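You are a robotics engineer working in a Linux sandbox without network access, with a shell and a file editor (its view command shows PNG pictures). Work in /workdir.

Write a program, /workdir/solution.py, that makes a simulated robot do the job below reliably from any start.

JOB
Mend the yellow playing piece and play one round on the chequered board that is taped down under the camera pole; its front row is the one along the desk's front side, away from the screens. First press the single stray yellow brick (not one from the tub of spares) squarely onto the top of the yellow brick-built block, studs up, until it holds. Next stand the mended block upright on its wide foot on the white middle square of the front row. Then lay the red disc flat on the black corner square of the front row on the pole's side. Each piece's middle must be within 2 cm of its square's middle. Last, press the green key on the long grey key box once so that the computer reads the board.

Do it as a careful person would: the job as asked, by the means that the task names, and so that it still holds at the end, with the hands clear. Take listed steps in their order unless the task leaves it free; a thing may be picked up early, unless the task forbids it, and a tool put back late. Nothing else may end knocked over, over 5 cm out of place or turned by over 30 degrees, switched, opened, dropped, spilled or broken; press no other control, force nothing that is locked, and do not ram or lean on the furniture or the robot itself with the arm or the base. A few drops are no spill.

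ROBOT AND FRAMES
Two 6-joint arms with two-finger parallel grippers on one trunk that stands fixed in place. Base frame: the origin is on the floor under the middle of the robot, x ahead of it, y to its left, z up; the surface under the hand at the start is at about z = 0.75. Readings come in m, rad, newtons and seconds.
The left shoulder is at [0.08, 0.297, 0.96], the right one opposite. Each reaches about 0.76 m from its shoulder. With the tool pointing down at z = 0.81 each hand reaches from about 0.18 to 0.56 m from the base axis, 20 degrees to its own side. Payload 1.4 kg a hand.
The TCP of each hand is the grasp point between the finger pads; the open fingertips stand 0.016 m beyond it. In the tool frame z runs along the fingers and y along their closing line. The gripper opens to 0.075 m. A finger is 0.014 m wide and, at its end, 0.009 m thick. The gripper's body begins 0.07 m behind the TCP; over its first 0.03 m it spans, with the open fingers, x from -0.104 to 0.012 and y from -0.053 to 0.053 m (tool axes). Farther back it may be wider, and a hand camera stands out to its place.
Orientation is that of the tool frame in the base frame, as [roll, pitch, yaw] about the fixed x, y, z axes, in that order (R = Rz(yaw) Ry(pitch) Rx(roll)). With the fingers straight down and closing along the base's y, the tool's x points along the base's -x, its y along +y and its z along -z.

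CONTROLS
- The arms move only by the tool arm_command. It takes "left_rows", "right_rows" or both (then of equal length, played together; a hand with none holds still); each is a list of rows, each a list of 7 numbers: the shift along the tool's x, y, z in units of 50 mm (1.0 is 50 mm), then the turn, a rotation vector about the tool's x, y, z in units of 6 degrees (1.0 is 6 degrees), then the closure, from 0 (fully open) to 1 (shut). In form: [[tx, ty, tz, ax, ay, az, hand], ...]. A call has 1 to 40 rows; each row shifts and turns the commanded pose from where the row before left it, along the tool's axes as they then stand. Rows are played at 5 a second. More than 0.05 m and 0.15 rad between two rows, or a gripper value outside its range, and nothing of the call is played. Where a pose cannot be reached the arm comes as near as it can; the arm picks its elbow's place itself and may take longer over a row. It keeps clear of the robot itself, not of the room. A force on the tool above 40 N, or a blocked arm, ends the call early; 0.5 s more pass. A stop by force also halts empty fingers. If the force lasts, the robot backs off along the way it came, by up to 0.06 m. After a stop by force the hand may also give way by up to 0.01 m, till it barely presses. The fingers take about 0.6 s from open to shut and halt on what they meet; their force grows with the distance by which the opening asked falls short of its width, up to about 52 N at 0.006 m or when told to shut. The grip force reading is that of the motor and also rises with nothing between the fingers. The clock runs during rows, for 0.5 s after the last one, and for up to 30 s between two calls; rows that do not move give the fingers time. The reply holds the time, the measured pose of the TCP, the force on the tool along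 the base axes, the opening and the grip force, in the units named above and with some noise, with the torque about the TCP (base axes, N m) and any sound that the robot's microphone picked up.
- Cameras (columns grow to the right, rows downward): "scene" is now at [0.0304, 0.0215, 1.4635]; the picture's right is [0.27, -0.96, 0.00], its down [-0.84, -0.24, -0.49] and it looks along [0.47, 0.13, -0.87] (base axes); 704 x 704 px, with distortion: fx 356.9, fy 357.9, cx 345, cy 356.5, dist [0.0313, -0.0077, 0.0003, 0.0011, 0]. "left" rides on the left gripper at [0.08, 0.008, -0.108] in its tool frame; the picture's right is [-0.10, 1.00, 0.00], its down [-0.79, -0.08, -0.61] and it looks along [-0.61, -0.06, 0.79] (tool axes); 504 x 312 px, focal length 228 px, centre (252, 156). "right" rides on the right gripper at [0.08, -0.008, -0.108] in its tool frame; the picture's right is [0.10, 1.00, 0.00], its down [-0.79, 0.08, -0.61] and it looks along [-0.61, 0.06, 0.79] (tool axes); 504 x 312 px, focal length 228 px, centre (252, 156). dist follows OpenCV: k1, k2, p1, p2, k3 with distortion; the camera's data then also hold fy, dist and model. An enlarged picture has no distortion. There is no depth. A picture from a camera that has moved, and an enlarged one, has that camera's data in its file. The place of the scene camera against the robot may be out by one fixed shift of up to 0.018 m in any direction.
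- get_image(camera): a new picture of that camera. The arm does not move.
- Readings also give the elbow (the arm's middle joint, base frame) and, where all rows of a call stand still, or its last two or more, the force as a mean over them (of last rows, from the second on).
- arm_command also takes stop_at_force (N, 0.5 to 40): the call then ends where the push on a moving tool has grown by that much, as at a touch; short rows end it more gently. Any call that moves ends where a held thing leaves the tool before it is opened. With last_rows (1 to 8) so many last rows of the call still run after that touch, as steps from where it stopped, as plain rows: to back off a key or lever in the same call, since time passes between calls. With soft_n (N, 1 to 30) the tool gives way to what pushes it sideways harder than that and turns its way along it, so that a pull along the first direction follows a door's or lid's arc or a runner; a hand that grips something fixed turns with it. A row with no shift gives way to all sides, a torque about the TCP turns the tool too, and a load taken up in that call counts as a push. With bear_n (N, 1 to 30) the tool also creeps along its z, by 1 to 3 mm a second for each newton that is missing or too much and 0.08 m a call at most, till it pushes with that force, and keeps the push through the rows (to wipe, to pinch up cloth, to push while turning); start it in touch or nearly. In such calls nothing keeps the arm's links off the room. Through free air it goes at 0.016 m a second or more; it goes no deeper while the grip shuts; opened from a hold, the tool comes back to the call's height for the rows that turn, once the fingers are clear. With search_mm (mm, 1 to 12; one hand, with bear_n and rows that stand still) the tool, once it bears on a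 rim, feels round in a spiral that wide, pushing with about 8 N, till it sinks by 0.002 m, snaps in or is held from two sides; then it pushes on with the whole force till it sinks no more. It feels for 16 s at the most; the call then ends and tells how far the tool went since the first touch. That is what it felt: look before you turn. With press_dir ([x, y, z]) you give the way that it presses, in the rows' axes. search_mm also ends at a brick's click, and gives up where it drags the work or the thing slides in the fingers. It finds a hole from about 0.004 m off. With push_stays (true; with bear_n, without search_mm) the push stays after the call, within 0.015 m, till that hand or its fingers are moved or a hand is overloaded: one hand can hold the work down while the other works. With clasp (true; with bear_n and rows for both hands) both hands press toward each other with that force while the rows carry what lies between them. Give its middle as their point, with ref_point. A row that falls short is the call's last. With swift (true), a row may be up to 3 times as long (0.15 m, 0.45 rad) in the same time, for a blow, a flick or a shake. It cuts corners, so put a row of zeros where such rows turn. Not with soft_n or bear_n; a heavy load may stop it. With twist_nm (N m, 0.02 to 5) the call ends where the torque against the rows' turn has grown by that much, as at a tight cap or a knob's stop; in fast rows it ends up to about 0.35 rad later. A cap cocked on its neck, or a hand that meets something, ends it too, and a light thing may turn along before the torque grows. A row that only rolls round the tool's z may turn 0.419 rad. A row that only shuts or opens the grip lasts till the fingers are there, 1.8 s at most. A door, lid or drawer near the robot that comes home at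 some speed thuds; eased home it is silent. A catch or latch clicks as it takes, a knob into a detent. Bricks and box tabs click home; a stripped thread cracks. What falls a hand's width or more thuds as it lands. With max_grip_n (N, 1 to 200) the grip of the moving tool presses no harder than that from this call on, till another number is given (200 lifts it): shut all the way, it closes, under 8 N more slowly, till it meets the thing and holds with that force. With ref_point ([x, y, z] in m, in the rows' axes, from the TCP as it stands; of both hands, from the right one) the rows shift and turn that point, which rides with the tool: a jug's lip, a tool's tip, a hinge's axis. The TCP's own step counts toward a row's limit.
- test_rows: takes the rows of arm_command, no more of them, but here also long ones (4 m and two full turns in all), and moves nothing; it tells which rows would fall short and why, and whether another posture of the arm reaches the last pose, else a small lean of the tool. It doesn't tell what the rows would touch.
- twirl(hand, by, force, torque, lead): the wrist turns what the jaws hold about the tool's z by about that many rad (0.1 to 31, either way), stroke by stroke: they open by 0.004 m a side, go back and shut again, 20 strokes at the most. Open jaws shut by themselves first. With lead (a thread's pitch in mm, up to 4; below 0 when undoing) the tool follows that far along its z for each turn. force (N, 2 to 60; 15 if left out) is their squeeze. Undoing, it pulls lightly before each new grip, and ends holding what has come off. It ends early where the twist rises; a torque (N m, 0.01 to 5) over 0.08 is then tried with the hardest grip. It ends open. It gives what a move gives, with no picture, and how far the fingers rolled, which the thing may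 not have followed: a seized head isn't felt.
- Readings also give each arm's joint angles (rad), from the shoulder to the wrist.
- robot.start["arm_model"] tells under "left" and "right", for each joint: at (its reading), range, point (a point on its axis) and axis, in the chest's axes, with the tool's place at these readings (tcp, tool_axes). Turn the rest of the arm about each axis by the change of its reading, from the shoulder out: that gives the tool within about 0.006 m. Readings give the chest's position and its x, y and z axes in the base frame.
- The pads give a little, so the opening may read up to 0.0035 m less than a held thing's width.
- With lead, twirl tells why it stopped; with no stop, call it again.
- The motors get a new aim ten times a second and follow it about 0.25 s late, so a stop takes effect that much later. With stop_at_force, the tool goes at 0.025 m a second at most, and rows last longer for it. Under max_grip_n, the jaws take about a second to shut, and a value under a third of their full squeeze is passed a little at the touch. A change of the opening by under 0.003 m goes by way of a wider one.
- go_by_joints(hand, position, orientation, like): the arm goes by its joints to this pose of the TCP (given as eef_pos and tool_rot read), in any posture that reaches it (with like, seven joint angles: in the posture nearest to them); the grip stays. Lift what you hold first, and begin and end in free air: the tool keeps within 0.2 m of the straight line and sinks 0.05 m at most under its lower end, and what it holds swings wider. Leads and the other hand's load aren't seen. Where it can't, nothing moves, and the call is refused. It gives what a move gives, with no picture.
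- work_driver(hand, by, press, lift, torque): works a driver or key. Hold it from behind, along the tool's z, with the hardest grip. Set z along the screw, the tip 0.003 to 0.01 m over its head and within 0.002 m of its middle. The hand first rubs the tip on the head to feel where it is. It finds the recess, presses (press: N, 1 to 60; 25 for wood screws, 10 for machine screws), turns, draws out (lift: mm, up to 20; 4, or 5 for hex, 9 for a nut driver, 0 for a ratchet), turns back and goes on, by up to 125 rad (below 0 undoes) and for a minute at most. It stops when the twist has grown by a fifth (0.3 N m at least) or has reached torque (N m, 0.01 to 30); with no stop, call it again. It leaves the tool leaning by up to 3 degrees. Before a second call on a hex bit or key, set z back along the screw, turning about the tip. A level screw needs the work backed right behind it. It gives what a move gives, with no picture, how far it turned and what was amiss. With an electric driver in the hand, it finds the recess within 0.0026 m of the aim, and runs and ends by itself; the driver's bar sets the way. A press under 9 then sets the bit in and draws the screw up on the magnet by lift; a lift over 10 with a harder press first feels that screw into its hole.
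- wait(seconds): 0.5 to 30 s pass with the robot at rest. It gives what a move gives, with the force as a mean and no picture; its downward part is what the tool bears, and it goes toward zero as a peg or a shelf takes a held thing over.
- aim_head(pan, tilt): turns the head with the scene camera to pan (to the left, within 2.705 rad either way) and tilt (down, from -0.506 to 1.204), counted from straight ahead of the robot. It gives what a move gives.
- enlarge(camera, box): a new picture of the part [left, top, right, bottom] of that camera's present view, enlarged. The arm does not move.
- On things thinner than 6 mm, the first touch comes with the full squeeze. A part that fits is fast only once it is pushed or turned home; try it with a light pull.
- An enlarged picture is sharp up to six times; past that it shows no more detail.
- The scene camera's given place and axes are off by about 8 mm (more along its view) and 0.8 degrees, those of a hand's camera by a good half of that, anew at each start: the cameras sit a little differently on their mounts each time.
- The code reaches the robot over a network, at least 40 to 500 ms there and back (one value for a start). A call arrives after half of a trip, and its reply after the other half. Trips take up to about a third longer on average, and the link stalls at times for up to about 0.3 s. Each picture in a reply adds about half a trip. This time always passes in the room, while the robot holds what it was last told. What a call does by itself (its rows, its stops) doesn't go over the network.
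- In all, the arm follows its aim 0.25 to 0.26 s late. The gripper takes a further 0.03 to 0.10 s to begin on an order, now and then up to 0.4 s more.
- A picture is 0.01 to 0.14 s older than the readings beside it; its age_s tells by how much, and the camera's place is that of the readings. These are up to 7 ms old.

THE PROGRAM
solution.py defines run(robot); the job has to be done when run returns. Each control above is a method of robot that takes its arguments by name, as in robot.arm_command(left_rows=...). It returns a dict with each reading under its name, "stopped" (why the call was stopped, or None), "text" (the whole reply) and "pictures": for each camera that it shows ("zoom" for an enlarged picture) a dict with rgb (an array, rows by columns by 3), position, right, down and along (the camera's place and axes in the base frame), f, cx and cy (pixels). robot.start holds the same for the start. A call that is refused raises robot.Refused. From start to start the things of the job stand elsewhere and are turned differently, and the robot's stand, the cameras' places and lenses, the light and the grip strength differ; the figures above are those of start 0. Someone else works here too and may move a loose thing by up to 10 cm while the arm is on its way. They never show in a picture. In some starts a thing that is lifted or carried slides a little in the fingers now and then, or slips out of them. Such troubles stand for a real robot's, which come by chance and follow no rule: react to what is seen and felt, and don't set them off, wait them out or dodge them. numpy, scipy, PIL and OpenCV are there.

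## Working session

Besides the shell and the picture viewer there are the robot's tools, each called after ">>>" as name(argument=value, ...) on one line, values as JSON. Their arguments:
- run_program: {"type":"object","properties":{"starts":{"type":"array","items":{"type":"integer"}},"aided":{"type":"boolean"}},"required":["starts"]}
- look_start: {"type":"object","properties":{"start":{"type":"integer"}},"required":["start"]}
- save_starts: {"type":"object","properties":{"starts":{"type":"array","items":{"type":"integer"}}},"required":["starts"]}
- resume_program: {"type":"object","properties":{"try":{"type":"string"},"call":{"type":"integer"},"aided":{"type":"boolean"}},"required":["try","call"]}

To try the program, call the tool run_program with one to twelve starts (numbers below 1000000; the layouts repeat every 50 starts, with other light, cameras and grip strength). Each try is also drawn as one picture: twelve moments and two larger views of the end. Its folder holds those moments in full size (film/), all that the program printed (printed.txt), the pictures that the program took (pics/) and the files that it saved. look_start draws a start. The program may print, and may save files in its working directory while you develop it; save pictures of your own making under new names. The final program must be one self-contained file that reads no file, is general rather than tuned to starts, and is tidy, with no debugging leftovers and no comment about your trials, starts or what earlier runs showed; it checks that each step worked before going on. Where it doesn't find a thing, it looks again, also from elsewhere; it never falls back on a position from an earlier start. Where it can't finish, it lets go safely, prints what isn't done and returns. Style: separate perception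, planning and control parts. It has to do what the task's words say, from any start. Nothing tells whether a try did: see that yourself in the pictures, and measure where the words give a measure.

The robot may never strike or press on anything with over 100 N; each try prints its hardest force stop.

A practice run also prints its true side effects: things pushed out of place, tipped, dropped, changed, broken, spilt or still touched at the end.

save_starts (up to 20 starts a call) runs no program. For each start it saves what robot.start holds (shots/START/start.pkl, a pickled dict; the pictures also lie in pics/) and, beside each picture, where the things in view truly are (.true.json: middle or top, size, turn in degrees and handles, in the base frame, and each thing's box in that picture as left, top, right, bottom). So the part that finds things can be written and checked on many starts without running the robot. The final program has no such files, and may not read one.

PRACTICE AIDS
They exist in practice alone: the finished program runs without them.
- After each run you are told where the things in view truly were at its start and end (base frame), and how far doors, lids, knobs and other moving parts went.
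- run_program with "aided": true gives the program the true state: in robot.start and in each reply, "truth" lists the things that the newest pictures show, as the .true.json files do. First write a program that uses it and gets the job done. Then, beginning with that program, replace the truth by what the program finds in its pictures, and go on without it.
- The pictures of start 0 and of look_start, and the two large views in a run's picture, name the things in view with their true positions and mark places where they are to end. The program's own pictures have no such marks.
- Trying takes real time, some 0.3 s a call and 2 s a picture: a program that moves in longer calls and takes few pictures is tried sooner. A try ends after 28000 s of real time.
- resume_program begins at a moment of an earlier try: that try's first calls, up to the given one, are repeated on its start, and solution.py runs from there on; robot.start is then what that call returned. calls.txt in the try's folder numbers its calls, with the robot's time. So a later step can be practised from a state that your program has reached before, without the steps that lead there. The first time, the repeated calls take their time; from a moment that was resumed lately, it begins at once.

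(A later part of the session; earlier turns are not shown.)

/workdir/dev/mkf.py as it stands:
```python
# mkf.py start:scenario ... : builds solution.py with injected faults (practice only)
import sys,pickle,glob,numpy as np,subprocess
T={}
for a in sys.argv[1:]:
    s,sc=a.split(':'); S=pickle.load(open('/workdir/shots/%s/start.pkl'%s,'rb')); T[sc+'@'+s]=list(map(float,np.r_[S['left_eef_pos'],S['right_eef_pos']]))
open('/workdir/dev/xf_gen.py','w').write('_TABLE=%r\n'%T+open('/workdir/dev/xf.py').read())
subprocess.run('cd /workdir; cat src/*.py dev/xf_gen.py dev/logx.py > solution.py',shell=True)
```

>>> run_program(starts=[3,7,12,15,20,22,26,31,35,38,41,44])

```text
start 3: the program ran to its end; ended at 304 s after 203 calls; force stops 0; side effects: none; picture: runs/060_start3/film.png
truly, at the start (base frame, m): middle brick middle [0.264, 0.198, 0.774], turned -85.0 degrees; block middle [0.256, 0.197, 0.755], turned -85.0 degrees; front centre square top [0.529, 0.163, 0.753], turned -90.0 degrees; disc middle [0.29, -0.208, 0.753], turned -113.0 degrees; front right square top [0.529, 0.105, 0.753], turned -90.0 degrees; read key middle [0.549, -0.144, 0.782], slid to -0.0 (shut 0.0, open 0.002); lower brick middle [0.264, 0.198, 0.764], turned -85.0 degrees; top brick middle [0.32, 0.23, 0.755], turned -90.0 degrees; foot brick middle [0.272, 0.199, 0.755], turned -85.0 degrees; camera shutter middle [0.573, 0.141, 1.225], slid to 0.022 (shut 0.0, open 0.022); hint key middle [0.549, -0.178, 0.781], slid to -0.0 (shut 0.0, open 0.002); new key middle [0.549, -0.212, 0.781], slid to -0.0 (shut 0.0, open 0.002); key box middle [0.545, -0.22, 0.765], turned -90.0 degrees; save key middle [0.549, -0.246, 0.781], slid to -0.0 (shut 0.0, open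 0.002); level dial middle [0.547, -0.29, 0.788], turned to 0.0 degrees (shut 0.0, open 70.0); white wire middle [0.55, 0.5, 0.754]
truly, at the end (base frame, m): middle brick middle [0.529, 0.17, 0.777], turned -120.0 degrees; block middle [0.522, 0.174, 0.758], turned -120.0 degrees; front centre square top [0.529, 0.163, 0.753], turned -90.0 degrees; disc middle [0.53, 0.098, 0.756], turned -113.0 degrees; front right square top [0.529, 0.105, 0.753], turned -90.0 degrees; read key middle [0.549, -0.144, 0.782], slid to -0.0 (shut 0.0, open 0.002); level dial middle [0.547, -0.29, 0.788], turned to 0.0 degrees (shut 0.0, open 70.0); save key middle [0.549, -0.246, 0.781], slid to -0.0 (shut 0.0, open 0.002); white wire middle [0.55, 0.5, 0.754]; top brick middle [0.529, 0.17, 0.787], turned 60.0 degrees; new key middle [0.549, -0.212, 0.781], slid to -0.0 (shut 0.0, open 0.002); key box middle [0.545, -0.22, 0.765], turned -90.0 degrees; piece tray middle [0.575, -0.435, 0.761], turned -90.0 degrees; lower brick middle [0.529, 0.17, 0.768], turned -120.0 degrees; hint key middle [0.549, -0.178, 0.781], slid to -0.0 (shut 0.0, open 0.002); foot brick middle [0.536, 0.166, 0.758], turned -120.0 degrees
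truly, parts that move: read key slides from 0 (shut) to 2 (open) mm: -0 at the start, -0 to 1.5 on the way, -0 at the end; camera shutter slides from 0 (shut) to 22 (open) mm: 22 at the start, 22 to 22 on the way, 22 at the end; hint key slides from 0 (shut) to 2 (open) mm: -0 at the start, -0 to -0 on the way, -0 at the end; new key slides from 0 (shut) to 2 (open) mm: -0 at the start, -0 to -0 on the way, -0 at the end; save key slides from 0 (shut) to 2 (open) mm: -0 at the start, -0 to -0 on the way, -0 at the end; level dial turns from 0 (shut) to 70 (open) degrees: 0 at the start, 0 to 0 on the way, 0 at the end; upright monitor power key slides from 0 (shut) to 2 (open) mm: -0 at the start, -0 to -0 on the way, -0 at the end
SCENARIO mvbr60,30,40@3
INJECT mvbr60,30,40
Setback: the brick is not where it was
t94 press<press_home snap 
t289 sink<tap click 
All steps are done.

start 7: the program ran to its end; ended at 434 s after 259 calls; force stops 0; side effects: none; picture: runs/060_start7/film.png
truly, at the start (base frame, m): middle brick middle [0.274, 0.119, 0.774], turned 59.0 degrees; block middle [0.281, 0.115, 0.755], turned 59.0 degrees; front centre square top [0.479, 0.113, 0.753], turned -90.0 degrees; disc middle [0.211, -0.046, 0.753], turned 75.0 degrees; front right square top [0.479, 0.055, 0.753], turned -90.0 degrees; read key middle [0.499, -0.194, 0.782], slid to -0.0 (shut 0.0, open 0.002); lower brick middle [0.274, 0.119, 0.764], turned 59.0 degrees; top brick middle [0.27, 0.18, 0.755], turned -90.0 degrees; foot brick middle [0.267, 0.123, 0.755], turned 59.0 degrees; hint key middle [0.499, -0.228, 0.781], slid to -0.0 (shut 0.0, open 0.002); new key middle [0.499, -0.262, 0.781], slid to -0.0 (shut 0.0, open 0.002); key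 box middle [0.495, -0.27, 0.765], turned -90.0 degrees; save key middle [0.499, -0.296, 0.781], slid to -0.0 (shut 0.0, open 0.002); camera shutter middle [0.523, 0.091, 1.225], slid to 0.022 (shut 0.0, open 0.022); level dial middle [0.497, -0.34, 0.788], turned to 0.0 degrees (shut 0.0, open 70.0); camera lead middle [0.659, -0.176, 1.079]
truly, at the end (base frame, m): middle brick middle [0.477, 0.114, 0.777], turned 75.0 degrees; block middle [0.485, 0.112, 0.758], turned 75.0 degrees; front centre square top [0.479, 0.113, 0.753], turned -90.0 degrees; disc middle [0.477, 0.052, 0.756], turned -109.0 degrees; front right square top [0.479, 0.055, 0.753], turned -90.0 degrees; read key middle [0.499, -0.194, 0.782], slid to -0.0 (shut 0.0, open 0.002); level dial middle [0.497, -0.34, 0.788], turned to 0.0 degrees (shut 0.0, open 70.0); save key middle [0.499, -0.296, 0.781], slid to -0.0 (shut 0.0, open 0.002); new key middle [0.499, -0.262, 0.781], slid to -0.0 (shut 0.0, open 0.002); key box middle [0.495, -0.27, 0.765], turned -90.0 degrees; white wire middle [0.5, 0.451, 0.754]; hint key middle [0.499, -0.228, 0.781], slid to -0.0 (shut 0.0, open 0.002); piece tray middle [0.525, -0.485, 0.761], turned -90.0 degrees; red wire middle [0.539, 0.468, 0.754]; top brick middle [0.477, 0.114, 0.787], turned -105.0 degrees; foot brick middle [0.469, 0.116, 0.758], turned 75.0 degrees
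truly, parts that move: read key slides from 0 (shut) to 2 (open) mm: -0 at the start, -0 to 1.5 on the way, -0 at the end; hint key slides from 0 (shut) to 2 (open) mm: -0 at the start, -0 to -0 on the way, -0 at the end; new key slides from 0 (shut) to 2 (open) mm: -0 at the start, -0 to -0 on the way, -0 at the end; save key slides from 0 (shut) to 2 (open) mm: -0 at the start, -0 to -0 on the way, -0 at the end; camera shutter slides from 0 (shut) to 22 (open) mm: 22 at the start, 22 to 22 on the way, 22 at the end; level dial turns from 0 (shut) to 70 (open) degrees: 0 at the start, 0 to 0 on the way, 0 at the end
SCENARIO mvbr30,25,0@7
INJECT mvbr30,25,0
t79 press<press_home snap 
t416 sink<tap click 
All steps are done.

start 12: the program ran to its end; ended at 405 s after 212 calls; force stops 0; side effects: none; picture: runs/060_start12/film.png
truly, at the start (base frame, m): middle brick middle [0.339, 0.013, 0.774], turned 179.0 degrees; block middle [0.339, 0.021, 0.755], turned 179.0 degrees; front centre square top [0.479, 0.063, 0.753], turned -90.0 degrees; disc middle [0.305, -0.185, 0.753], turned -78.0 degrees; front right square top [0.479, 0.005, 0.753], turned -90.0 degrees; read key middle [0.499, -0.244, 0.782], slid to -0.0 (shut 0.0, open 0.002); top brick middle [0.27, 0.13, 0.755], turned -90.0 degrees; lower brick middle [0.339, 0.013, 0.764], turned 179.0 degrees; foot brick middle [0.339, 0.005, 0.755], turned 179.0 degrees; hint key middle [0.499, -0.278, 0.781], slid to -0.0 (shut 0.0, open 0.002); new key middle [0.499, -0.312, 0.781], slid to -0.0 (shut 0.0, open 0.002); camera shutter middle [0.523, 0.041, 1.225], slid to 0.022 (shut 0.0, open 0.022); key box middle [0.495, -0.32, 0.765], turned -90.0 degrees; save key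 middle [0.499, -0.346, 0.781], slid to -0.0 (shut 0.0, open 0.002); level dial middle [0.497, -0.39, 0.788], turned to 0.0 degrees (shut 0.0, open 70.0); camera lead middle [0.659, -0.226, 1.079]
truly, at the end (base frame, m): middle brick middle [0.481, 0.067, 0.777], turned 135.0 degrees; block middle [0.486, 0.072, 0.758], turned 135.0 degrees; front centre square top [0.479, 0.063, 0.753], turned -90.0 degrees; disc middle [0.479, 0.003, 0.756], turned -111.0 degrees; front right square top [0.479, 0.005, 0.753], turned -90.0 degrees; read key middle [0.499, -0.244, 0.782], slid to -0.0 (shut 0.0, open 0.002); level dial middle [0.497, -0.39, 0.788], turned to 0.0 degrees (shut 0.0, open 70.0); save key middle [0.499, -0.346, 0.781], slid to -0.0 (shut 0.0, open 0.002); new key middle [0.499, -0.312, 0.781], slid to -0.0 (shut 0.0, open 0.002); key box middle [0.495, -0.32, 0.765], turned -90.0 degrees; hint key middle [0.499, -0.278, 0.781], slid to -0.0 (shut 0.0, open 0.002); white wire middle [0.5, 0.4, 0.754]; red wire middle [0.539, 0.418, 0.754]; piece tray middle [0.525, -0.535, 0.761], turned -90.0 degrees; blue data plug middle [0.619, 0.359, 0.758], turned -62.0 degrees; top brick middle [0.481, 0.067, 0.787], turned -45.0 degrees
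truly, parts that move: read key slides from 0 (shut) to 2 (open) mm: -0 at the start, -0 to 1.5 on the way, -0 at the end; hint key slides from 0 (shut) to 2 (open) mm: -0 at the start, -0 to -0 on the way, -0 at the end; new key slides from 0 (shut) to 2 (open) mm: -0 at the start, -0 to -0 on the way, -0 at the end; camera shutter slides from 0 (shut) to 22 (open) mm: 22 at the start, 22 to 22 on the way, 22 at the end; save key slides from 0 (shut) to 2 (open) mm: -0 at the start, -0 to -0 on the way, -0 at the end; level dial turns from 0 (shut) to 70 (open) degrees: 0 at the start, 0 to 0 on the way, 0 at the end; upright monitor power key slides from 0 (shut) to 2 (open) mm: -0 at the start, -0 to -0 on the way, -0 at the end; brighter key slides from 0 (shut) to 2 (open) mm: -0 at the start, -0 to -0 on the way, -0 at the end
SCENARIO mvbl50,-50,30@12
INJECT mvbl50,-50,30
Setback: the block is not where it was
t125 press<press_home snap 
t387 sink<tap click 
All steps are done.

start 15: the program ran to its end; ended at 326 s after 213 calls; force stops 0; side effects: none; picture: runs/060_start15/film.png
truly, at the start (base frame, m): middle brick middle [0.372, 0.127, 0.774], turned 119.0 degrees; front centre square top [0.529, 0.113, 0.753], turned -90.0 degrees; disc middle [0.375, -0.155, 0.753], turned -13.0 degrees; front right square top [0.529, 0.055, 0.753], turned -90.0 degrees; read key middle [0.549, -0.194, 0.782], slid to -0.0 (shut 0.0, open 0.002); lower brick middle [0.372, 0.127, 0.764], turned 119.0 degrees; foot brick middle [0.365, 0.123, 0.755], turned 119.0 degrees; top brick middle [0.32, 0.18, 0.755], turned -90.0 degrees; hint key middle [0.549, -0.228, 0.781], slid to -0.0 (shut 0.0, open 0.002); new key middle [0.549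, -0.262, 0.781], slid to -0.0 (shut 0.0, open 0.002); key box middle [0.545, -0.27, 0.765], turned -90.0 degrees; save key middle [0.549, -0.296, 0.781], slid to -0.0 (shut 0.0, open 0.002); level dial middle [0.547, -0.34, 0.788], turned to 0.0 degrees (shut 0.0, open 70.0); camera shutter middle [0.573, 0.091, 1.225], slid to 0.022 (shut 0.0, open 0.022); camera lead middle [0.709, -0.176, 1.079]
truly, at the end (base frame, m): middle brick middle [0.528, 0.116, 0.777], turned 165.0 degrees; block middle [0.53, 0.123, 0.758], turned 165.0 degrees; front centre square top [0.529, 0.113, 0.753], turned -90.0 degrees; disc middle [0.527, 0.051, 0.756], turned -14.0 degrees; front right square top [0.529, 0.055, 0.753], turned -90.0 degrees; read key middle [0.549, -0.194, 0.782], slid to -0.0 (shut 0.0, open 0.002); level dial middle [0.547, -0.34, 0.788], turned to 0.0 degrees (shut 0.0, open 70.0); save key middle [0.549, -0.296, 0.781], slid to -0.0 (shut 0.0, open 0.002); new key middle [0.549, -0.262, 0.781], slid to -0.0 (shut 0.0, open 0.002); key box middle [0.545, -0.27, 0.765], turned -90.0 degrees; white wire middle [0.55, 0.45, 0.754]; hint key middle [0.549, -0.228, 0.781], slid to -0.0 (shut 0.0, open 0.002); piece tray middle [0.575, -0.485, 0.761], turned -90.0 degrees; red wire middle [0.589, 0.468, 0.754]; top brick middle [0.528, 0.116, 0.787], turned -15.0 degrees; lower brick middle [0.528, 0.116, 0.768], turned 165.0 degrees
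truly, parts that move: read key slides from 0 (shut) to 2 (open) mm: -0 at the start, -0 to 1.5 on the way, -0 at the end; hint key slides from 0 (shut) to 2 (open) mm: -0 at the start, -0 to -0 on the way, -0 at the end; new key slides from 0 (shut) to 2 (open) mm: -0 at the start, -0 to -0 on the way, -0 at the end; save key slides from 0 (shut) to 2 (open) mm: -0 at the start, -0 to -0 on the way, -0 at the end; level dial turns from 0 (shut) to 70 (open) degrees: 0 at the start, 0 to 0 on the way, 0 at the end; camera shutter slides from 0 (shut) to 22 (open) mm: 22 at the start, 22 to 22 on the way, 22 at the end; upright monitor power key slides from 0 (shut) to 2 (open) mm: -0 at the start, -0 to -0 on the way, -0 at the end; brighter key slides from 0 (shut) to 2 (open) mm: -0 at the start, -0 to -0 on the way, -0 at the end
SCENARIO mvbl25,20,15@15
INJECT mvbl25,20,15
t104 press<press_home snap 
t311 sink<tap click 
All steps are done.

start 20: the program ran to its end; ended at 301 s after 197 calls; force stops 0; side effects: none; picture: runs/060_start20/film.png
truly, at the start (base frame, m): middle brick middle [0.33, -0.052, 0.774], turned -55.0 degrees; block middle [0.323, -0.057, 0.755], turned -55.0 degrees; front centre square top [0.479, 0.063, 0.753], turned -90.0 degrees; disc middle [0.279, -0.218, 0.753], turned -129.0 degrees; front right square top [0.479, 0.005, 0.753], turned -90.0 degrees; read key middle [0.499, -0.244, 0.782], slid to -0.0 (shut 0.0, open 0.002); top brick middle [0.27, 0.13, 0.755], turned -90.0 degrees; lower brick middle [0.33, -0.052, 0.764], turned -55.0 degrees; foot brick middle [0.337, -0.048, 0.755], turned -55.0 degrees; hint key middle [0.499, -0.278, 0.781], slid to -0.0 (shut 0.0, open 0.002); camera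 shutter middle [0.523, 0.041, 1.225], slid to 0.022 (shut 0.0, open 0.022); new key middle [0.499, -0.312, 0.781], slid to -0.0 (shut 0.0, open 0.002); key box middle [0.495, -0.32, 0.765], turned -90.0 degrees; save key middle [0.499, -0.346, 0.781], slid to -0.0 (shut 0.0, open 0.002); camera lead middle [0.659, -0.226, 1.079]; level dial middle [0.497, -0.39, 0.788], turned to 0.0 degrees (shut 0.0, open 70.0)
truly, at the end (base frame, m): middle brick middle [0.474, 0.064, 0.777], turned -16.0 degrees; block middle [0.472, 0.056, 0.758], turned -16.0 degrees; front centre square top [0.479, 0.063, 0.753], turned -90.0 degrees; disc middle [0.478, 0.002, 0.756], turned -176.0 degrees; front right square top [0.479, 0.005, 0.753], turned -90.0 degrees; read key middle [0.499, -0.244, 0.782], slid to -0.0 (shut 0.0, open 0.002); level dial middle [0.497, -0.39, 0.788], turned to 0.0 degrees (shut 0.0, open 70.0); save key middle [0.499, -0.346, 0.781], slid to -0.0 (shut 0.0, open 0.002); new key middle [0.499, -0.312, 0.781], slid to -0.0 (shut 0.0, open 0.002); key box middle [0.495, -0.32, 0.765], turned -90.0 degrees; white wire middle [0.5, 0.4, 0.754]; hint key middle [0.499, -0.278, 0.781], slid to -0.0 (shut 0.0, open 0.002); red wire middle [0.539, 0.418, 0.754]; piece tray middle [0.525, -0.535, 0.761], turned -90.0 degrees; blue data plug middle [0.619, 0.359, 0.758], turned -62.0 degrees; top brick middle [0.474, 0.064, 0.787], turned -16.0 degrees
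truly, parts that move: read key slides from 0 (shut) to 2 (open) mm: -0 at the start, -0 to 1.5 on the way, -0 at the end; hint key slides from 0 (shut) to 2 (open) mm: -0 at the start, -0 to -0 on the way, -0 at the end; camera shutter slides from 0 (shut) to 22 (open) mm: 22 at the start, 22 to 22 on the way, 22 at the end; new key slides from 0 (shut) to 2 (open) mm: -0 at the start, -0 to -0 on the way, -0 at the end; save key slides from 0 (shut) to 2 (open) mm: -0 at the start, -0 to -0 on the way, -0 at the end; level dial turns from 0 (shut) to 70 (open) degrees: 0 at the start, 0 to 0 on the way, 0 at the end
SCENARIO mvme-30,28,0@20
t73 press<press_home snap 
INJECT mvme-30,28,0
t284 sink<tap click 
All steps are done.

start 22: the program ran to its end; ended at 299 s after 208 calls; force stops 0; side effects: none; picture: runs/060_start22/film.png
truly, at the start (base frame, m): middle brick middle [0.233, 0.075, 0.774], turned -175.0 degrees; block middle [0.232, 0.083, 0.755], turned -175.0 degrees; front centre square top [0.529, 0.113, 0.753], turned -90.0 degrees; disc middle [0.357, -0.011, 0.753], turned 28.0 degrees; front right square top [0.529, 0.055, 0.753], turned -90.0 degrees; read key middle [0.549, -0.194, 0.782], slid to -0.0 (shut 0.0, open 0.002); top brick middle [0.32, 0.18, 0.755], turned -90.0 degrees; lower brick middle [0.233, 0.075, 0.764], turned -175.0 degrees; foot brick middle [0.234, 0.067, 0.755], turned -175.0 degrees; hint key middle [0.549, -0.228, 0.781], slid to -0.0 (shut 0.0, open 0.002); new key middle [0.549, -0.262, 0.781], slid to -0.0 (shut 0.0, open 0.002); key box middle [0.545, -0.27, 0.765], turned -90.0 degrees; save key middle [0.549, -0.296, 0.781], slid to -0.0 (shut 0.0, open 0.002); level dial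 middle [0.547, -0.34, 0.788], turned to 0.0 degrees (shut 0.0, open 70.0); camera lead middle [0.709, -0.176, 1.079]; camera shutter middle [0.573, 0.091, 1.225], slid to 0.022 (shut 0.0, open 0.022)
truly, at the end (base frame, m): middle brick middle [0.529, 0.114, 0.777], turned -105.0 degrees; block middle [0.521, 0.116, 0.758], turned -105.0 degrees; front centre square top [0.529, 0.113, 0.753], turned -90.0 degrees; disc middle [0.531, 0.051, 0.756], turned 13.0 degrees; front right square top [0.529, 0.055, 0.753], turned -90.0 degrees; read key middle [0.549, -0.194, 0.782], slid to -0.0 (shut 0.0, open 0.002); level dial middle [0.547, -0.34, 0.788], turned to 0.0 degrees (shut 0.0, open 70.0); save key middle [0.549, -0.296, 0.781], slid to -0.0 (shut 0.0, open 0.002); new key middle [0.549, -0.262, 0.781], slid to -0.0 (shut 0.0, open 0.002); key box middle [0.545, -0.27, 0.765], turned -90.0 degrees; white wire middle [0.55, 0.45, 0.754]; hint key middle [0.549, -0.228, 0.781], slid to -0.0 (shut 0.0, open 0.002); piece tray middle [0.575, -0.485, 0.761], turned -90.0 degrees; red wire middle [0.589, 0.468, 0.754]; top brick middle [0.529, 0.114, 0.787], turned -105.0 degrees; lower brick middle [0.529, 0.114, 0.768], turned -105.0 degrees
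truly, parts that move: read key slides from 0 (shut) to 2 (open) mm: -0 at the start, -0 to 1.5 on the way, -0 at the end; hint key slides from 0 (shut) to 2 (open) mm: -0 at the start, -0 to -0 on the way, -0 at the end; new key slides from 0 (shut) to 2 (open) mm: -0 at the start, -0 to -0 on the way, -0 at the end; save key slides from 0 (shut) to 2 (open) mm: -0 at the start, -0 to -0 on the way, -0 at the end; level dial turns from 0 (shut) to 70 (open) degrees: 0 at the start, 0 to 0 on the way, 0 at the end; camera shutter slides from 0 (shut) to 22 (open) mm: 22 at the start, 22 to 22 on the way, 22 at the end
SCENARIO mvme70,40,60@22
t66 press<press_home snap 
INJECT mvme70,40,60
Setback: the mended block is not where it was
t285 sink<tap click 
All steps are done.

start 26: the program ran to its end; ended at 353 s after 221 calls; force stops 0; side effects: none; picture: runs/060_start26/film.png
truly, at the start (base frame, m): middle brick middle [0.435, 0.031, 0.774], turned -101.0 degrees; block middle [0.427, 0.033, 0.755], turned -101.0 degrees; front centre square top [0.579, 0.163, 0.753], turned -90.0 degrees; disc middle [0.332, -0.163, 0.753], turned -1.0 degrees; front right square top [0.579, 0.105, 0.753], turned -90.0 degrees; read key middle [0.599, -0.144, 0.782], slid to -0.0 (shut 0.0, open 0.002); top brick middle [0.37, 0.23, 0.755], turned -90.0 degrees; lower brick middle [0.435, 0.031, 0.764], turned -101.0 degrees; camera shutter middle [0.623, 0.141, 1.225], slid to 0.022 (shut 0.0, open 0.022); hint key middle [0.599, -0.178, 0.781], slid to -0.0 (shut 0.0, open 0.002); new key middle [0.599, -0.212, 0.781], slid to -0.0 (shut 0.0, open 0.002); white wire middle [0.6, 0.501, 0.754]; key box middle [0.595, -0.22, 0.765], turned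 -90.0 degrees; save key middle [0.599, -0.246, 0.781], slid to -0.0 (shut 0.0, open 0.002)
truly, at the end (base frame, m): middle brick middle [0.579, 0.163, 0.777], turned -105.0 degrees; block middle [0.571, 0.165, 0.758], turned -105.0 degrees; front centre square top [0.579, 0.163, 0.753], turned -90.0 degrees; disc middle [0.581, 0.099, 0.756], turned 0.0 degrees; front right square top [0.579, 0.105, 0.753], turned -90.0 degrees; read key middle [0.599, -0.144, 0.782], slid to -0.0 (shut 0.0, open 0.002); level dial middle [0.597, -0.29, 0.788], turned to 0.0 degrees (shut 0.0, open 70.0); save key middle [0.599, -0.246, 0.781], slid to -0.0 (shut 0.0, open 0.002); white wire middle [0.6, 0.501, 0.754]; new key middle [0.599, -0.212, 0.781], slid to -0.0 (shut 0.0, open 0.002); key box middle [0.595, -0.22, 0.765], turned -90.0 degrees; top brick middle [0.579, 0.163, 0.787], turned -105.0 degrees; piece tray middle [0.625, -0.435, 0.761], turned -90.0 degrees; lower brick middle [0.579, 0.163, 0.768], turned -105.0 degrees; hint key middle [0.599, -0.178, 0.781], slid to -0.0 (shut 0.0, open 0.002); foot brick middle [0.587, 0.161, 0.758], turned -105.0 degrees
truly, parts that move: read key slides from 0 (shut) to 2 (open) mm: -0 at the start, -0 to 1.5 on the way, -0 at the end; camera shutter slides from 0 (shut) to 22 (open) mm: 22 at the start, 22 to 22 on the way, 22 at the end; hint key slides from 0 (shut) to 2 (open) mm: -0 at the start, -0 to -0 on the way, -0 at the end; new key slides from 0 (shut) to 2 (open) mm: -0 at the start, -0 to -0 on the way, -0 at the end; save key slides from 0 (shut) to 2 (open) mm: -0 at the start, -0 to -0 on the way, -0 at the end; level dial turns from 0 (shut) to 70 (open) degrees: 0 at the start, 0 to 0 on the way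, 0 at the end; upright monitor power key slides from 0 (shut) to 2 (open) mm: -0 at the start, -0 to -0 on the way, -0 at the end
SCENARIO mvdi0,42,0@26
t109 press<press_home snap 
INJECT mvdi0,42,0
t336 sink<tap click 
All steps are done.

start 31: the program ran to its end; ended at 353 s after 208 calls; force stops 0; side effects: none; picture: runs/060_start31/film.png
truly, at the start (base frame, m): middle brick middle [0.297, 0.075, 0.774], turned -15.0 degrees; block middle [0.295, 0.067, 0.755], turned -15.0 degrees; front centre square top [0.579, 0.163, 0.753], turned -90.0 degrees; disc middle [0.367, 0.033, 0.753], turned 47.0 degrees; front right square top [0.579, 0.105, 0.753], turned -90.0 degrees; read key middle [0.599, -0.144, 0.782], slid to -0.0 (shut 0.0, open 0.002); lower brick middle [0.297, 0.075, 0.764], turned -15.0 degrees; foot brick middle [0.299, 0.083, 0.755], turned -15.0 degrees; top brick middle [0.37, 0.23, 0.755], turned -90.0 degrees; hint key middle [0.599, -0.178, 0.781], slid to -0.0 (shut 0.0, open 0.002); new key middle [0.599, -0.212, 0.781], slid to -0.0 (shut 0.0, open 0.002); key box middle [0.595, -0.22, 0.765], turned -90.0 degrees; save key middle [0.599, -0.246, 0.781], slid to -0.0 (shut 0.0, open 0.002); level dial middle [0.597, -0.29, 0.788], turned to 0.0 degrees (shut 0.0, open 70.0); camera shutter middle [0.623, 0.141, 1.225], slid to 0.022 (shut 0.0, open 0.022)
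truly, at the end (base frame, m): middle brick middle [0.576, 0.161, 0.777], turned 75.0 degrees; block middle [0.584, 0.159, 0.758], turned 75.0 degrees; front centre square top [0.579, 0.163, 0.753], turned -90.0 degrees; disc middle [0.576, 0.099, 0.756], turned 33.0 degrees; front right square top [0.579, 0.105, 0.753], turned -90.0 degrees; read key middle [0.599, -0.144, 0.782], slid to -0.0 (shut 0.0, open 0.002); level dial middle [0.597, -0.29, 0.788], turned to 0.0 degrees (shut 0.0, open 70.0); save key middle [0.599, -0.246, 0.781], slid to -0.0 (shut 0.0, open 0.002); new key middle [0.599, -0.212, 0.781], slid to -0.0 (shut 0.0, open 0.002); key box middle [0.595, -0.22, 0.765], turned -90.0 degrees; white wire middle [0.6, 0.501, 0.754]; piece tray middle [0.625, -0.435, 0.761], turned -90.0 degrees; top brick middle [0.576, 0.161, 0.787], turned 75.0 degrees; hint key middle [0.599, -0.178, 0.781], slid to -0.0 (shut 0.0, open 0.002); foot brick middle [0.569, 0.164, 0.758], turned 75.0 degrees; lower brick middle [0.576, 0.161, 0.768], turned 75.0 degrees
truly, parts that move: read key slides from 0 (shut) to 2 (open) mm: -0 at the start, -0 to 1.5 on the way, -0 at the end; hint key slides from 0 (shut) to 2 (open) mm: -0 at the start, -0 to -0 on the way, -0 at the end; new key slides from 0 (shut) to 2 (open) mm: -0 at the start, -0 to -0 on the way, -0 at the end; save key slides from 0 (shut) to 2 (open) mm: -0 at the start, -0 to -0 on the way, -0 at the end; level dial turns from 0 (shut) to 70 (open) degrees: 0 at the start, 0 to 0 on the way, 0 at the end; camera shutter slides from 0 (shut) to 22 (open) mm: 22 at the start, 22 to 22 on the way, 22 at the end; upright monitor power key slides from 0 (shut) to 2 (open) mm: -0 at the start, -0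 to -0 on the way, -0 at the end
SCENARIO mvdi0,-42,0@31
t94 press<press_home snap 
INJECT mvdi0,-42,0
t335 sink<tap click 
All steps are done.

start 35: the program ran to its end; ended at 417 s after 218 calls; force stops 0; side effects: none; picture: runs/060_start35/film.png
truly, at the start (base frame, m): middle brick middle [0.37, -0.028, 0.774], turned 84.0 degrees; block middle [0.378, -0.029, 0.755], turned 84.0 degrees; front centre square top [0.529, 0.113, 0.753], turned -90.0 degrees; disc middle [0.261, -0.201, 0.753], turned -72.0 degrees; front right square top [0.529, 0.055, 0.753], turned -90.0 degrees; read key middle [0.549, -0.194, 0.782], slid to -0.0 (shut 0.0, open 0.002); top brick middle [0.32, 0.18, 0.755], turned -90.0 degrees; lower brick middle [0.37, -0.028, 0.764], turned 84.0 degrees; hint key middle [0.549, -0.228, 0.781], slid to -0.0 (shut 0.0, open 0.002); foot brick middle [0.362, -0.027, 0.755], turned 84.0 degrees; new key middle [0.549, -0.262, 0.781], slid to -0.0 (shut 0.0, open 0.002); key box middle [0.545, -0.27, 0.765], turned -90.0 degrees; save key middle [0.549, -0.296, 0.781], slid to -0.0 (shut 0.0, open 0.002); level dial middle [0.547, -0.34, 0.788], turned to 0.0 degrees (shut 0.0, open 70.0); camera shutter middle [0.573, 0.091, 1.225], slid to 0.022 (shut 0.0, open 0.022); camera lead middle [0.709, -0.176, 1.079]
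truly, at the end (base frame, m): middle brick middle [0.529, 0.114, 0.777], turned 75.0 degrees; block middle [0.537, 0.112, 0.758], turned 75.0 degrees; front centre square top [0.529, 0.113, 0.753], turned -90.0 degrees; disc middle [0.53, 0.05, 0.756], turned -113.0 degrees; front right square top [0.529, 0.055, 0.753], turned -90.0 degrees; read key middle [0.549, -0.194, 0.782], slid to -0.0 (shut 0.0, open 0.002); level dial middle [0.547, -0.34, 0.788], turned to 0.0 degrees (shut 0.0, open 70.0); save key middle [0.549, -0.296, 0.781], slid to -0.0 (shut 0.0, open 0.002); new key middle [0.549, -0.262, 0.781], slid to -0.0 (shut 0.0, open 0.002); key box middle [0.545, -0.27, 0.765], turned -90.0 degrees; white wire middle [0.55, 0.45, 0.754]; hint key middle [0.549, -0.228, 0.781], slid to -0.0 (shut 0.0, open 0.002); piece tray middle [0.575, -0.485, 0.761], turned -90.0 degrees; red wire middle [0.589, 0.468, 0.754]; top brick middle [0.529, 0.114, 0.787], turned -105.0 degrees; foot brick middle [0.521, 0.116, 0.758], turned 75.0 degrees
truly, parts that move: read key slides from 0 (shut) to 2 (open) mm: -0 at the start, -0 to 1.5 on the way, -0 at the end; hint key slides from 0 (shut) to 2 (open) mm: -0 at the start, -0 to -0 on the way, -0 at the end; new key slides from 0 (shut) to 2 (open) mm: -0 at the start, -0 to -0 on the way, -0 at the end; save key slides from 0 (shut) to 2 (open) mm: -0 at the start, -0 to -0 on the way, -0 at the end; level dial turns from 0 (shut) to 70 (open) degrees: 0 at the start, 0 to 0 on the way, 0 at the end; camera shutter slides from 0 (shut) to 22 (open) mm: 22 at the start, 22 to 22 on the way, 22 at the end; wide monitor power key slides from 0 (shut) to 2 (open) mm: -0 at the start, -0 to -0 on the way, -0 at the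 end
SCENARIO mvdi-40,10,0@35
t101 press<press_home snap 
INJECT mvdi-40,10,0
Setback: the fingers missed the disc
t396 sink<tap click 
All steps are done.

start 38: the program ran to its end; ended at 346 s after 206 calls; force stops 0; side effects: none; picture: runs/060_start38/film.png
truly, at the start (base frame, m): middle brick middle [0.238, -0.006, 0.774], turned 56.0 degrees; block middle [0.245, -0.011, 0.755], turned 56.0 degrees; front centre square top [0.579, 0.063, 0.753], turned -90.0 degrees; disc middle [0.315, -0.265, 0.753], turned -82.0 degrees; front right square top [0.579, 0.005, 0.753], turned -90.0 degrees; read key middle [0.599, -0.244, 0.782], slid to -0.0 (shut 0.0, open 0.002); lower brick middle [0.238, -0.006, 0.764], turned 56.0 degrees; foot brick middle [0.231, -0.002, 0.755], turned 56.0 degrees; top brick middle [0.37, 0.13, 0.755], turned -90.0 degrees; hint key middle [0.599, -0.278, 0.781], slid to -0.0 (shut 0.0, open 0.002); key box middle [0.595, -0.32, 0.765], turned -90.0 degrees; save key middle [0.599, -0.346, 0.781], slid to -0.0 (shut 0.0, open 0.002); level dial middle [0.597, -0.39, 0.788], turned to 0.0 degrees (shut 0.0, open 70.0); camera shutter middle [0.623, 0.041, 1.225], slid to 0.022 (shut 0.0, open 0.022); camera lead middle [0.759, -0.226, 1.079]
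truly, at the end (base frame, m): middle brick middle [0.581, 0.061, 0.777], turned 150.0 degrees; block middle [0.585, 0.068, 0.758], turned 150.0 degrees; front centre square top [0.579, 0.063, 0.753], turned -90.0 degrees; disc middle [0.582, 0.005, 0.756], turned -116.0 degrees; front right square top [0.579, 0.005, 0.753], turned -90.0 degrees; read key middle [0.599, -0.244, 0.782], slid to -0.0 (shut 0.0, open 0.002); level dial middle [0.597, -0.39, 0.788], turned to 0.0 degrees (shut 0.0, open 70.0); save key middle [0.599, -0.346, 0.781], slid to -0.0 (shut 0.0, open 0.002); new key middle [0.599, -0.312, 0.781], slid to -0.0 (shut 0.0, open 0.002); key box middle [0.595, -0.32, 0.765], turned -90.0 degrees; hint key middle [0.599, -0.278, 0.781], slid to -0.0 (shut 0.0, open 0.002); white wire middle [0.6, 0.4, 0.754]; red wire middle [0.639, 0.418, 0.754]; computer mouse middle [0.57, 0.635, 0.769], turned -82.0 degrees; piece tray middle [0.625, -0.535, 0.761], turned -90.0 degrees
truly, parts that move: read key slides from 0 (shut) to 2 (open) mm: -0 at the start, -0 to 1.5 on the way, -0 at the end; hint key slides from 0 (shut) to 2 (open) mm: -0 at the start, -0 to -0 on the way, -0 at the end; save key slides from 0 (shut) to 2 (open) mm: -0 at the start, -0 to -0 on the way, -0 at the end; level dial turns from 0 (shut) to 70 (open) degrees: 0 at the start, 0 to 0 on the way, 0 at the end; camera shutter slides from 0 (shut) to 22 (open) mm: 22 at the start, 22 to 22 on the way, 22 at the end; new key slides from 0 (shut) to 2 (open) mm: -0 at the start, -0 to -0 on the way, -0 at the end; upright monitor power key slides from 0 (shut) to 2 (open) mm: -0 at the start, -0 to -0 on the way, -0 at the end; brighter key slides from 0 (shut) to 2 (open)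 mm: -0 at the start, -0 to -0 on the way, -0 at the end
SCENARIO ltbr20,10,20@38
INJECT ltbr20,10,20
t92 press<press_home snap 
t329 sink<tap click 
All steps are done.

start 41: the program ran to its end; ended at 347 s after 234 calls; force stops 0; side effects: none; picture: runs/060_start41/film.png
truly, at the start (base frame, m): middle brick middle [0.344, 0.124, 0.774], turned 134.0 degrees; front centre square top [0.529, 0.113, 0.753], turned -90.0 degrees; disc middle [0.266, -0.148, 0.753], turned -159.0 degrees; front right square top [0.529, 0.055, 0.753], turned -90.0 degrees; read key middle [0.549, -0.194, 0.782], slid to -0.0 (shut 0.0, open 0.002); lower brick middle [0.344, 0.124, 0.764], turned 134.0 degrees; foot brick middle [0.338, 0.118, 0.755], turned 134.0 degrees; top brick middle [0.32, 0.18, 0.755], turned -90.0 degrees; hint key middle [0.549, -0.228, 0.781], slid to -0.0 (shut 0.0, open 0.002); new key middle [0.549, -0.262, 0.781], slid to -0.0 (shut 0.0, open 0.002); camera shutter middle [0.573, 0.091, 1.225], slid to 0.022 (shut 0.0, open 0.022); key box middle [0.545, -0.27, 0.765], turned -90.0 degrees; save key middle [0.549, -0.296, 0.781], slid to -0.0 (shut 0.0, open 0.002); level dial middle [0.547, -0.34, 0.788], turned to 0.0 degrees (shut 0.0, open 70.0); camera lead middle [0.709, -0.176, 1.079]
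truly, at the end (base frame, m): middle brick middle [0.531, 0.114, 0.777], turned 60.0 degrees; block middle [0.538, 0.11, 0.758], turned 60.0 degrees; front centre square top [0.529, 0.113, 0.753], turned -90.0 degrees; disc middle [0.53, 0.048, 0.756], turned -143.0 degrees; front right square top [0.529, 0.055, 0.753], turned -90.0 degrees; read key middle [0.549, -0.194, 0.782], slid to -0.0 (shut 0.0, open 0.002); level dial middle [0.547, -0.34, 0.788], turned to 0.0 degrees (shut 0.0, open 70.0); save key middle [0.549, -0.296, 0.781], slid to -0.0 (shut 0.0, open 0.002); new key middle [0.549, -0.262, 0.781], slid to -0.0 (shut 0.0, open 0.002); key box middle [0.545, -0.27, 0.765], turned -90.0 degrees; white wire middle [0.55, 0.45, 0.754]; hint key middle [0.549, -0.228, 0.781], slid to -0.0 (shut 0.0, open 0.002); piece tray middle [0.575, -0.485, 0.761], turned -90.0 degrees; red wire middle [0.589, 0.468, 0.754]; top brick middle [0.531, 0.114, 0.787], turned -120.0 degrees; foot brick middle [0.524, 0.118, 0.758], turned 60.0 degrees
truly, parts that move: read key slides from 0 (shut) to 2 (open) mm: -0 at the start, -0 to 1.5 on the way, -0 at the end; hint key slides from 0 (shut) to 2 (open) mm: -0 at the start, -0 to -0 on the way, -0 at the end; new key slides from 0 (shut) to 2 (open) mm: -0 at the start, -0 to -0 on the way, -0 at the end; camera shutter slides from 0 (shut) to 22 (open) mm: 22 at the start, 22 to 22 on the way, 22 at the end; save key slides from 0 (shut) to 2 (open) mm: -0 at the start, -0 to -0 on the way, -0 at the end; level dial turns from 0 (shut) to 70 (open) degrees: 0 at the start, 0 to 0 on the way, 0 at the end; wide monitor power key slides from 0 (shut) to 2 (open) mm: -0 at the start, -0 to -0 on the way, -0 at the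 end; upright monitor power key slides from 0 (shut) to 2 (open) mm: -0 at the start, -0 to -0 on the way, -0 at the end
SCENARIO ltme15,15,30@41
t100 press<press_home snap 
INJECT ltme15,15,30
Setback: the mended block is not where it was
t331 sink<tap click 
All steps are done.

start 44: the program ran to its end; ended at 361 s after 208 calls; force stops 0; side effects: none; picture: runs/060_start44/film.png
truly, at the start (base frame, m): middle brick middle [0.298, -0.034, 0.774], turned -157.0 degrees; block middle [0.295, -0.027, 0.755], turned -157.0 degrees; front centre square top [0.479, 0.113, 0.753], turned -90.0 degrees; disc middle [0.286, -0.099, 0.753], turned -65.0 degrees; front right square top [0.479, 0.055, 0.753], turned -90.0 degrees; read key middle [0.499, -0.194, 0.782], slid to -0.0 (shut 0.0, open 0.002); top brick middle [0.27, 0.18, 0.755], turned -90.0 degrees; lower brick middle [0.298, -0.034, 0.764], turned -157.0 degrees; foot brick middle [0.301, -0.041, 0.755], turned -157.0 degrees; hint key middle [0.499, -0.228, 0.781], slid to -0.0 (shut 0.0, open 0.002); new key middle [0.499, -0.262, 0.781], slid to -0.0 (shut 0.0, open 0.002); key box middle [0.495, -0.27, 0.765], turned -90.0 degrees; save key middle [0.499, -0.296, 0.781], slid to -0.0 (shut 0.0, open 0.002); camera shutter middle [0.523, 0.091, 1.225], slid to 0.022 (shut 0.0, open 0.022); level dial middle [0.497, -0.34, 0.788], turned to 0.0 degrees (shut 0.0, open 70.0); white wire middle [0.5, 0.45, 0.754]
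truly, at the end (base frame, m): middle brick middle [0.479, 0.117, 0.777], turned 60.0 degrees; block middle [0.486, 0.113, 0.758], turned 60.0 degrees; front centre square top [0.479, 0.113, 0.753], turned -90.0 degrees; disc middle [0.477, 0.051, 0.756], turned 128.0 degrees; front right square top [0.479, 0.055, 0.753], turned -90.0 degrees; read key middle [0.499, -0.194, 0.782], slid to -0.0 (shut 0.0, open 0.002); level dial middle [0.497, -0.34, 0.788], turned to 0.0 degrees (shut 0.0, open 70.0); save key middle [0.499, -0.296, 0.781], slid to -0.0 (shut 0.0, open 0.002); new key middle [0.499, -0.262, 0.781], slid to -0.0 (shut 0.0, open 0.002); white wire middle [0.5, 0.45, 0.754]; key box middle [0.495, -0.27, 0.765], turned -90.0 degrees; hint key middle [0.499, -0.228, 0.781], slid to -0.0 (shut 0.0, open 0.002); piece tray middle [0.525, -0.485, 0.761], turned -90.0 degrees; red wire middle [0.539, 0.468, 0.754]; top brick middle [0.479, 0.117, 0.787], turned -120.0 degrees; foot brick middle [0.472, 0.121, 0.758], turned 60.0 degrees
truly, parts that move: read key slides from 0 (shut) to 2 (open) mm: -0 at the start, -0 to 1.5 on the way, -0 at the end; hint key slides from 0 (shut) to 2 (open) mm: -0 at the start, -0 to -0 on the way, -0 at the end; new key slides from 0 (shut) to 2 (open) mm: -0 at the start, -0 to -0 on the way, -0 at the end; save key slides from 0 (shut) to 2 (open) mm: -0 at the start, -0 to -0 on the way, -0 at the end; camera shutter slides from 0 (shut) to 22 (open) mm: 22 at the start, 22 to 22 on the way, 22 at the end; level dial turns from 0 (shut) to 70 (open) degrees: 0 at the start, 0 to 0 on the way, 0 at the end
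SCENARIO ltdi20,-15,0@44
t104 press<press_home snap 
INJECT ltdi20,-15,0
t344 sink<tap click 
All steps are done.
```

```bash
cd /workdir; grep -n -A60 "INJECT mvdi" runs/060_start35/trace.txt | cut -c1-190 | head -90
```

```text
135:PRINT INJECT mvdi-40,10,0
136-plan_transfer disc left m0.54 w49 hold [  0.   40.5 140.8] goal [ 529.8   42.4  753.     0.     0.  -164.6]
137-plan_transfer disc right m0.62 w49 hold [ -0.  -28.6  33.7] goal [328.4 102.1 750.   -0.    0.  180. ]
138-plan_transfer disc left m1.06 w49 hold [ -0.   24.2 -90. ] goal [ 529.8   42.4  753.     0.     0.  -149.6]
139-  m126 r travel<sight t242 [ 270.  -125.2  828.1] F1.3 op62.7   
140- p48 sight_piece e56 o0.94 up1.0 DISC 0.87 [ 259.7 -200.2  757.5   -5.6    4.3    1.4]
141-  m129 r straddle<grip t246 [ 267.7 -198.6  833.6] F1.4 op62.7   
142-  m130 r descend<run_in t248 [ 268.3 -199.3  790.8] F1.8 op62.7   
143-  m131 r descend<run_in t251 [ 265.8 -200.5  784. ] F1.3 op62.7   
144- p49 track_piece e50 o0.95 up1.0 DISC 0.90 [ 259.4 -201.   757.8   -5.6    4.3    1.4]
145-  m133 r sink<straddle t254 [ 264.8 -200.3  777.6] F4.8 op62.9   
146- p50 track_piece e51 o0.95 up1.0 DISC 0.90 [ 259.5 -200.9  757.4   -5.6    4.3    1.4]
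147-  m135 r sink<straddle t256 [ 264.8 -200.   777.6] F8.9 op62.8   
148-  m136 r set_opening<grip t260 [ 262.9 -196.2  776.8] F6.0 op0.0   
149-PRINT Setback: the fingers missed the disc
150-  m137 r rise<recover t264 [ 261.5 -196.8  838.8] F-2.5 op0.0   
151-  m138 r travel<park t268 [ 262.5 -378.4  968. ] F-1.1 op0.0   
152- p52 find_pieces BRICK NONE ['0.62', '0.60', '0.54', '0.58']
153- p52 find_pieces BLOCK NONE ['0.39', '0.40', '0.46', '0.43']
154- p52 find_pieces e111 o0.83 up1.0 MENDED 0.62 [559.1 106.6 741.7  -0.   -0.   75.4]
155- p53 find_pieces DISC NONE []
156- p54 find_pieces DISC NONE []
157- p55 find_pieces e73 o0.96 up1.0 DISC 0.89 [ 267.9 -220.9  758.7   -0.    -0.    -0. ]
158-explain_fits mended block [551.3 104.7 753.    0.   -0.   75.4]; disc [ 270.4 -223.5  750.    -0.     0.    -0. ]
159-plan_transfer disc right m0.98 w49 hold [ -0.   36.8 -90. ] goal [552.   39.  753.    0.    0.  -44.6]
160-  m146 r travel<sight t285 [ 272.1 -230.8  825.2] F1.1 op63.1   
161- p57 sight_piece e69 o0.94 up1.0 DISC 0.89 [ 246.3 -216.3  752.8    0.6    1.     0. ]
162-  m149 r straddle<grip t288 [ 247.4 -224.2  825.3] F-0.8 op63.1   
163-  m150 r descend<run_in t291 [ 246.5 -223.1  783.1] F1.7 op63.1   
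164-  m151 r descend<run_in t293 [ 249.8 -222.   779.6] F2.3 op63.1   
165-  m152 r descend<run_in t296 [ 247.4 -223.2  777.7] F1.5 op63.1   
166- p58 track_piece e57 o0.92 up1.0 DISC 0.82 [ 246.4 -216.3  750.7    0.7    1.     0. ]
167-  m154 r sink<straddle t298 [ 248.5 -223.3  765.3] F5.1 op63.1   
168- p59 track_piece e49 o0.90 up1.0 DISC 0.78 [ 246.5 -215.8  750.4    0.8    0.9    0. ]
169-  m156 r sink<straddle t301 [ 248.4 -223.2  765.3] F5.9 op63.1   
170-  m157 r set_opening<grip t303 [ 247.7 -222.4  765.3] F5.1 op48.3   
171-  m158 r rise<pick_up t305 [ 245.4 -222.9  804.4] F-3.1 op48.3   
172- p60 gauge_hold edges DISC 0.79 [ 245.4 -217.2  790.3    0.3    0.9    0.1]
173-gauge_hold [ -4.9  -0.3 -14.3  -0.   37.3 -90. ]
174-  m160 r travel<carry_over t314 [537.5  40.7 813.1] F1.6 op48.3   
175- p61 gauge_hold edges DISC 0.82 [541.8  45.3 798.9   0.5  -0.5 -44.4]
176-gauge_hold [ -4.6   0.1 -14.8  -0.   37.1 -90. ]
177- p62 place board BOARD 0.89 [586.9 112.4 751.3  -0.9   0.5   1.5]
178-  m163 r descend<run_in t318 [529.7  43.6 806.7] F1.6 op48.3   
179-  m164 r descend<run_in t321 [524.2  42.  790.9] F1.8 op48.3   
180- p63 place board BOARD 0.89 [586.8 113.  751.1  -1.    0.6   1.5]
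181-  m166 r descend<run_in t325 [525.2  43.9 792.8] F1.4 op48.3   
182- p64 gauge_hold edges DISC 0.83 [530.7  49.2 777.9  -1.2   0.  -43.4]
183-gauge_hold [ -3.6  -0.3 -16.3  -0.   37.1 -90. ]
184-  m168 r descend<run_in t328 [523.8  42.7 773. ] F1.7 op48.3   
185-  m169 r sink<touch_down t330 [523.5  42.9 771.7] F2.2 op48.3   
186-  m170 r sink<touch_down t331 [523.4  42.9 771.6] F1.6 op48.3   
187-  m171 r sink<touch_down t333 [523.6  42.8 770.3] F2.1 op48.3   
188-  m172 r sink<touch_down t335 [523.5  42.8 770.1] F1.4 op48.3   
189-  m173 r sink<touch_down t336 [523.6  42.9 769. ] F2.1 op48.3   
190-  m174 r sink<touch_down t338 [523.7  43.2 767.9] F3.0 op48.3   
191-  m175 r sink<touch_down t339 [523.9  43.3 767.8] F3.2 op48.3   
192-  m176 r sink<touch_down t341 [524.   43.4 767.9] F3.0 op48.3   
193-  m177 r sink<touch_down t342 [525.1  44.5 767.6] F3.5 op48.3   
194-  m178 r sink<touch_down t344 [525.1  44.5 767.8] F1.2 op48.3   
195-  m179 r set_opening<let_go t345 [525.2  44.5 767.8] F1.7 op57.1   
```

```bash
cd /workdir; python3 dev/mkf.py 1:hang 5:loose 9:slipbr50 13:slipme50 17:slipdi50 21:slipme90 24:slipdi90 29:tipbr40 33:tipme40 36:heap6,3,2,20 42:slipbr90 46:slipme20; python3 -c "import ast;ast.parse(open('solution.py').read())"
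```

```text
(no output)
```

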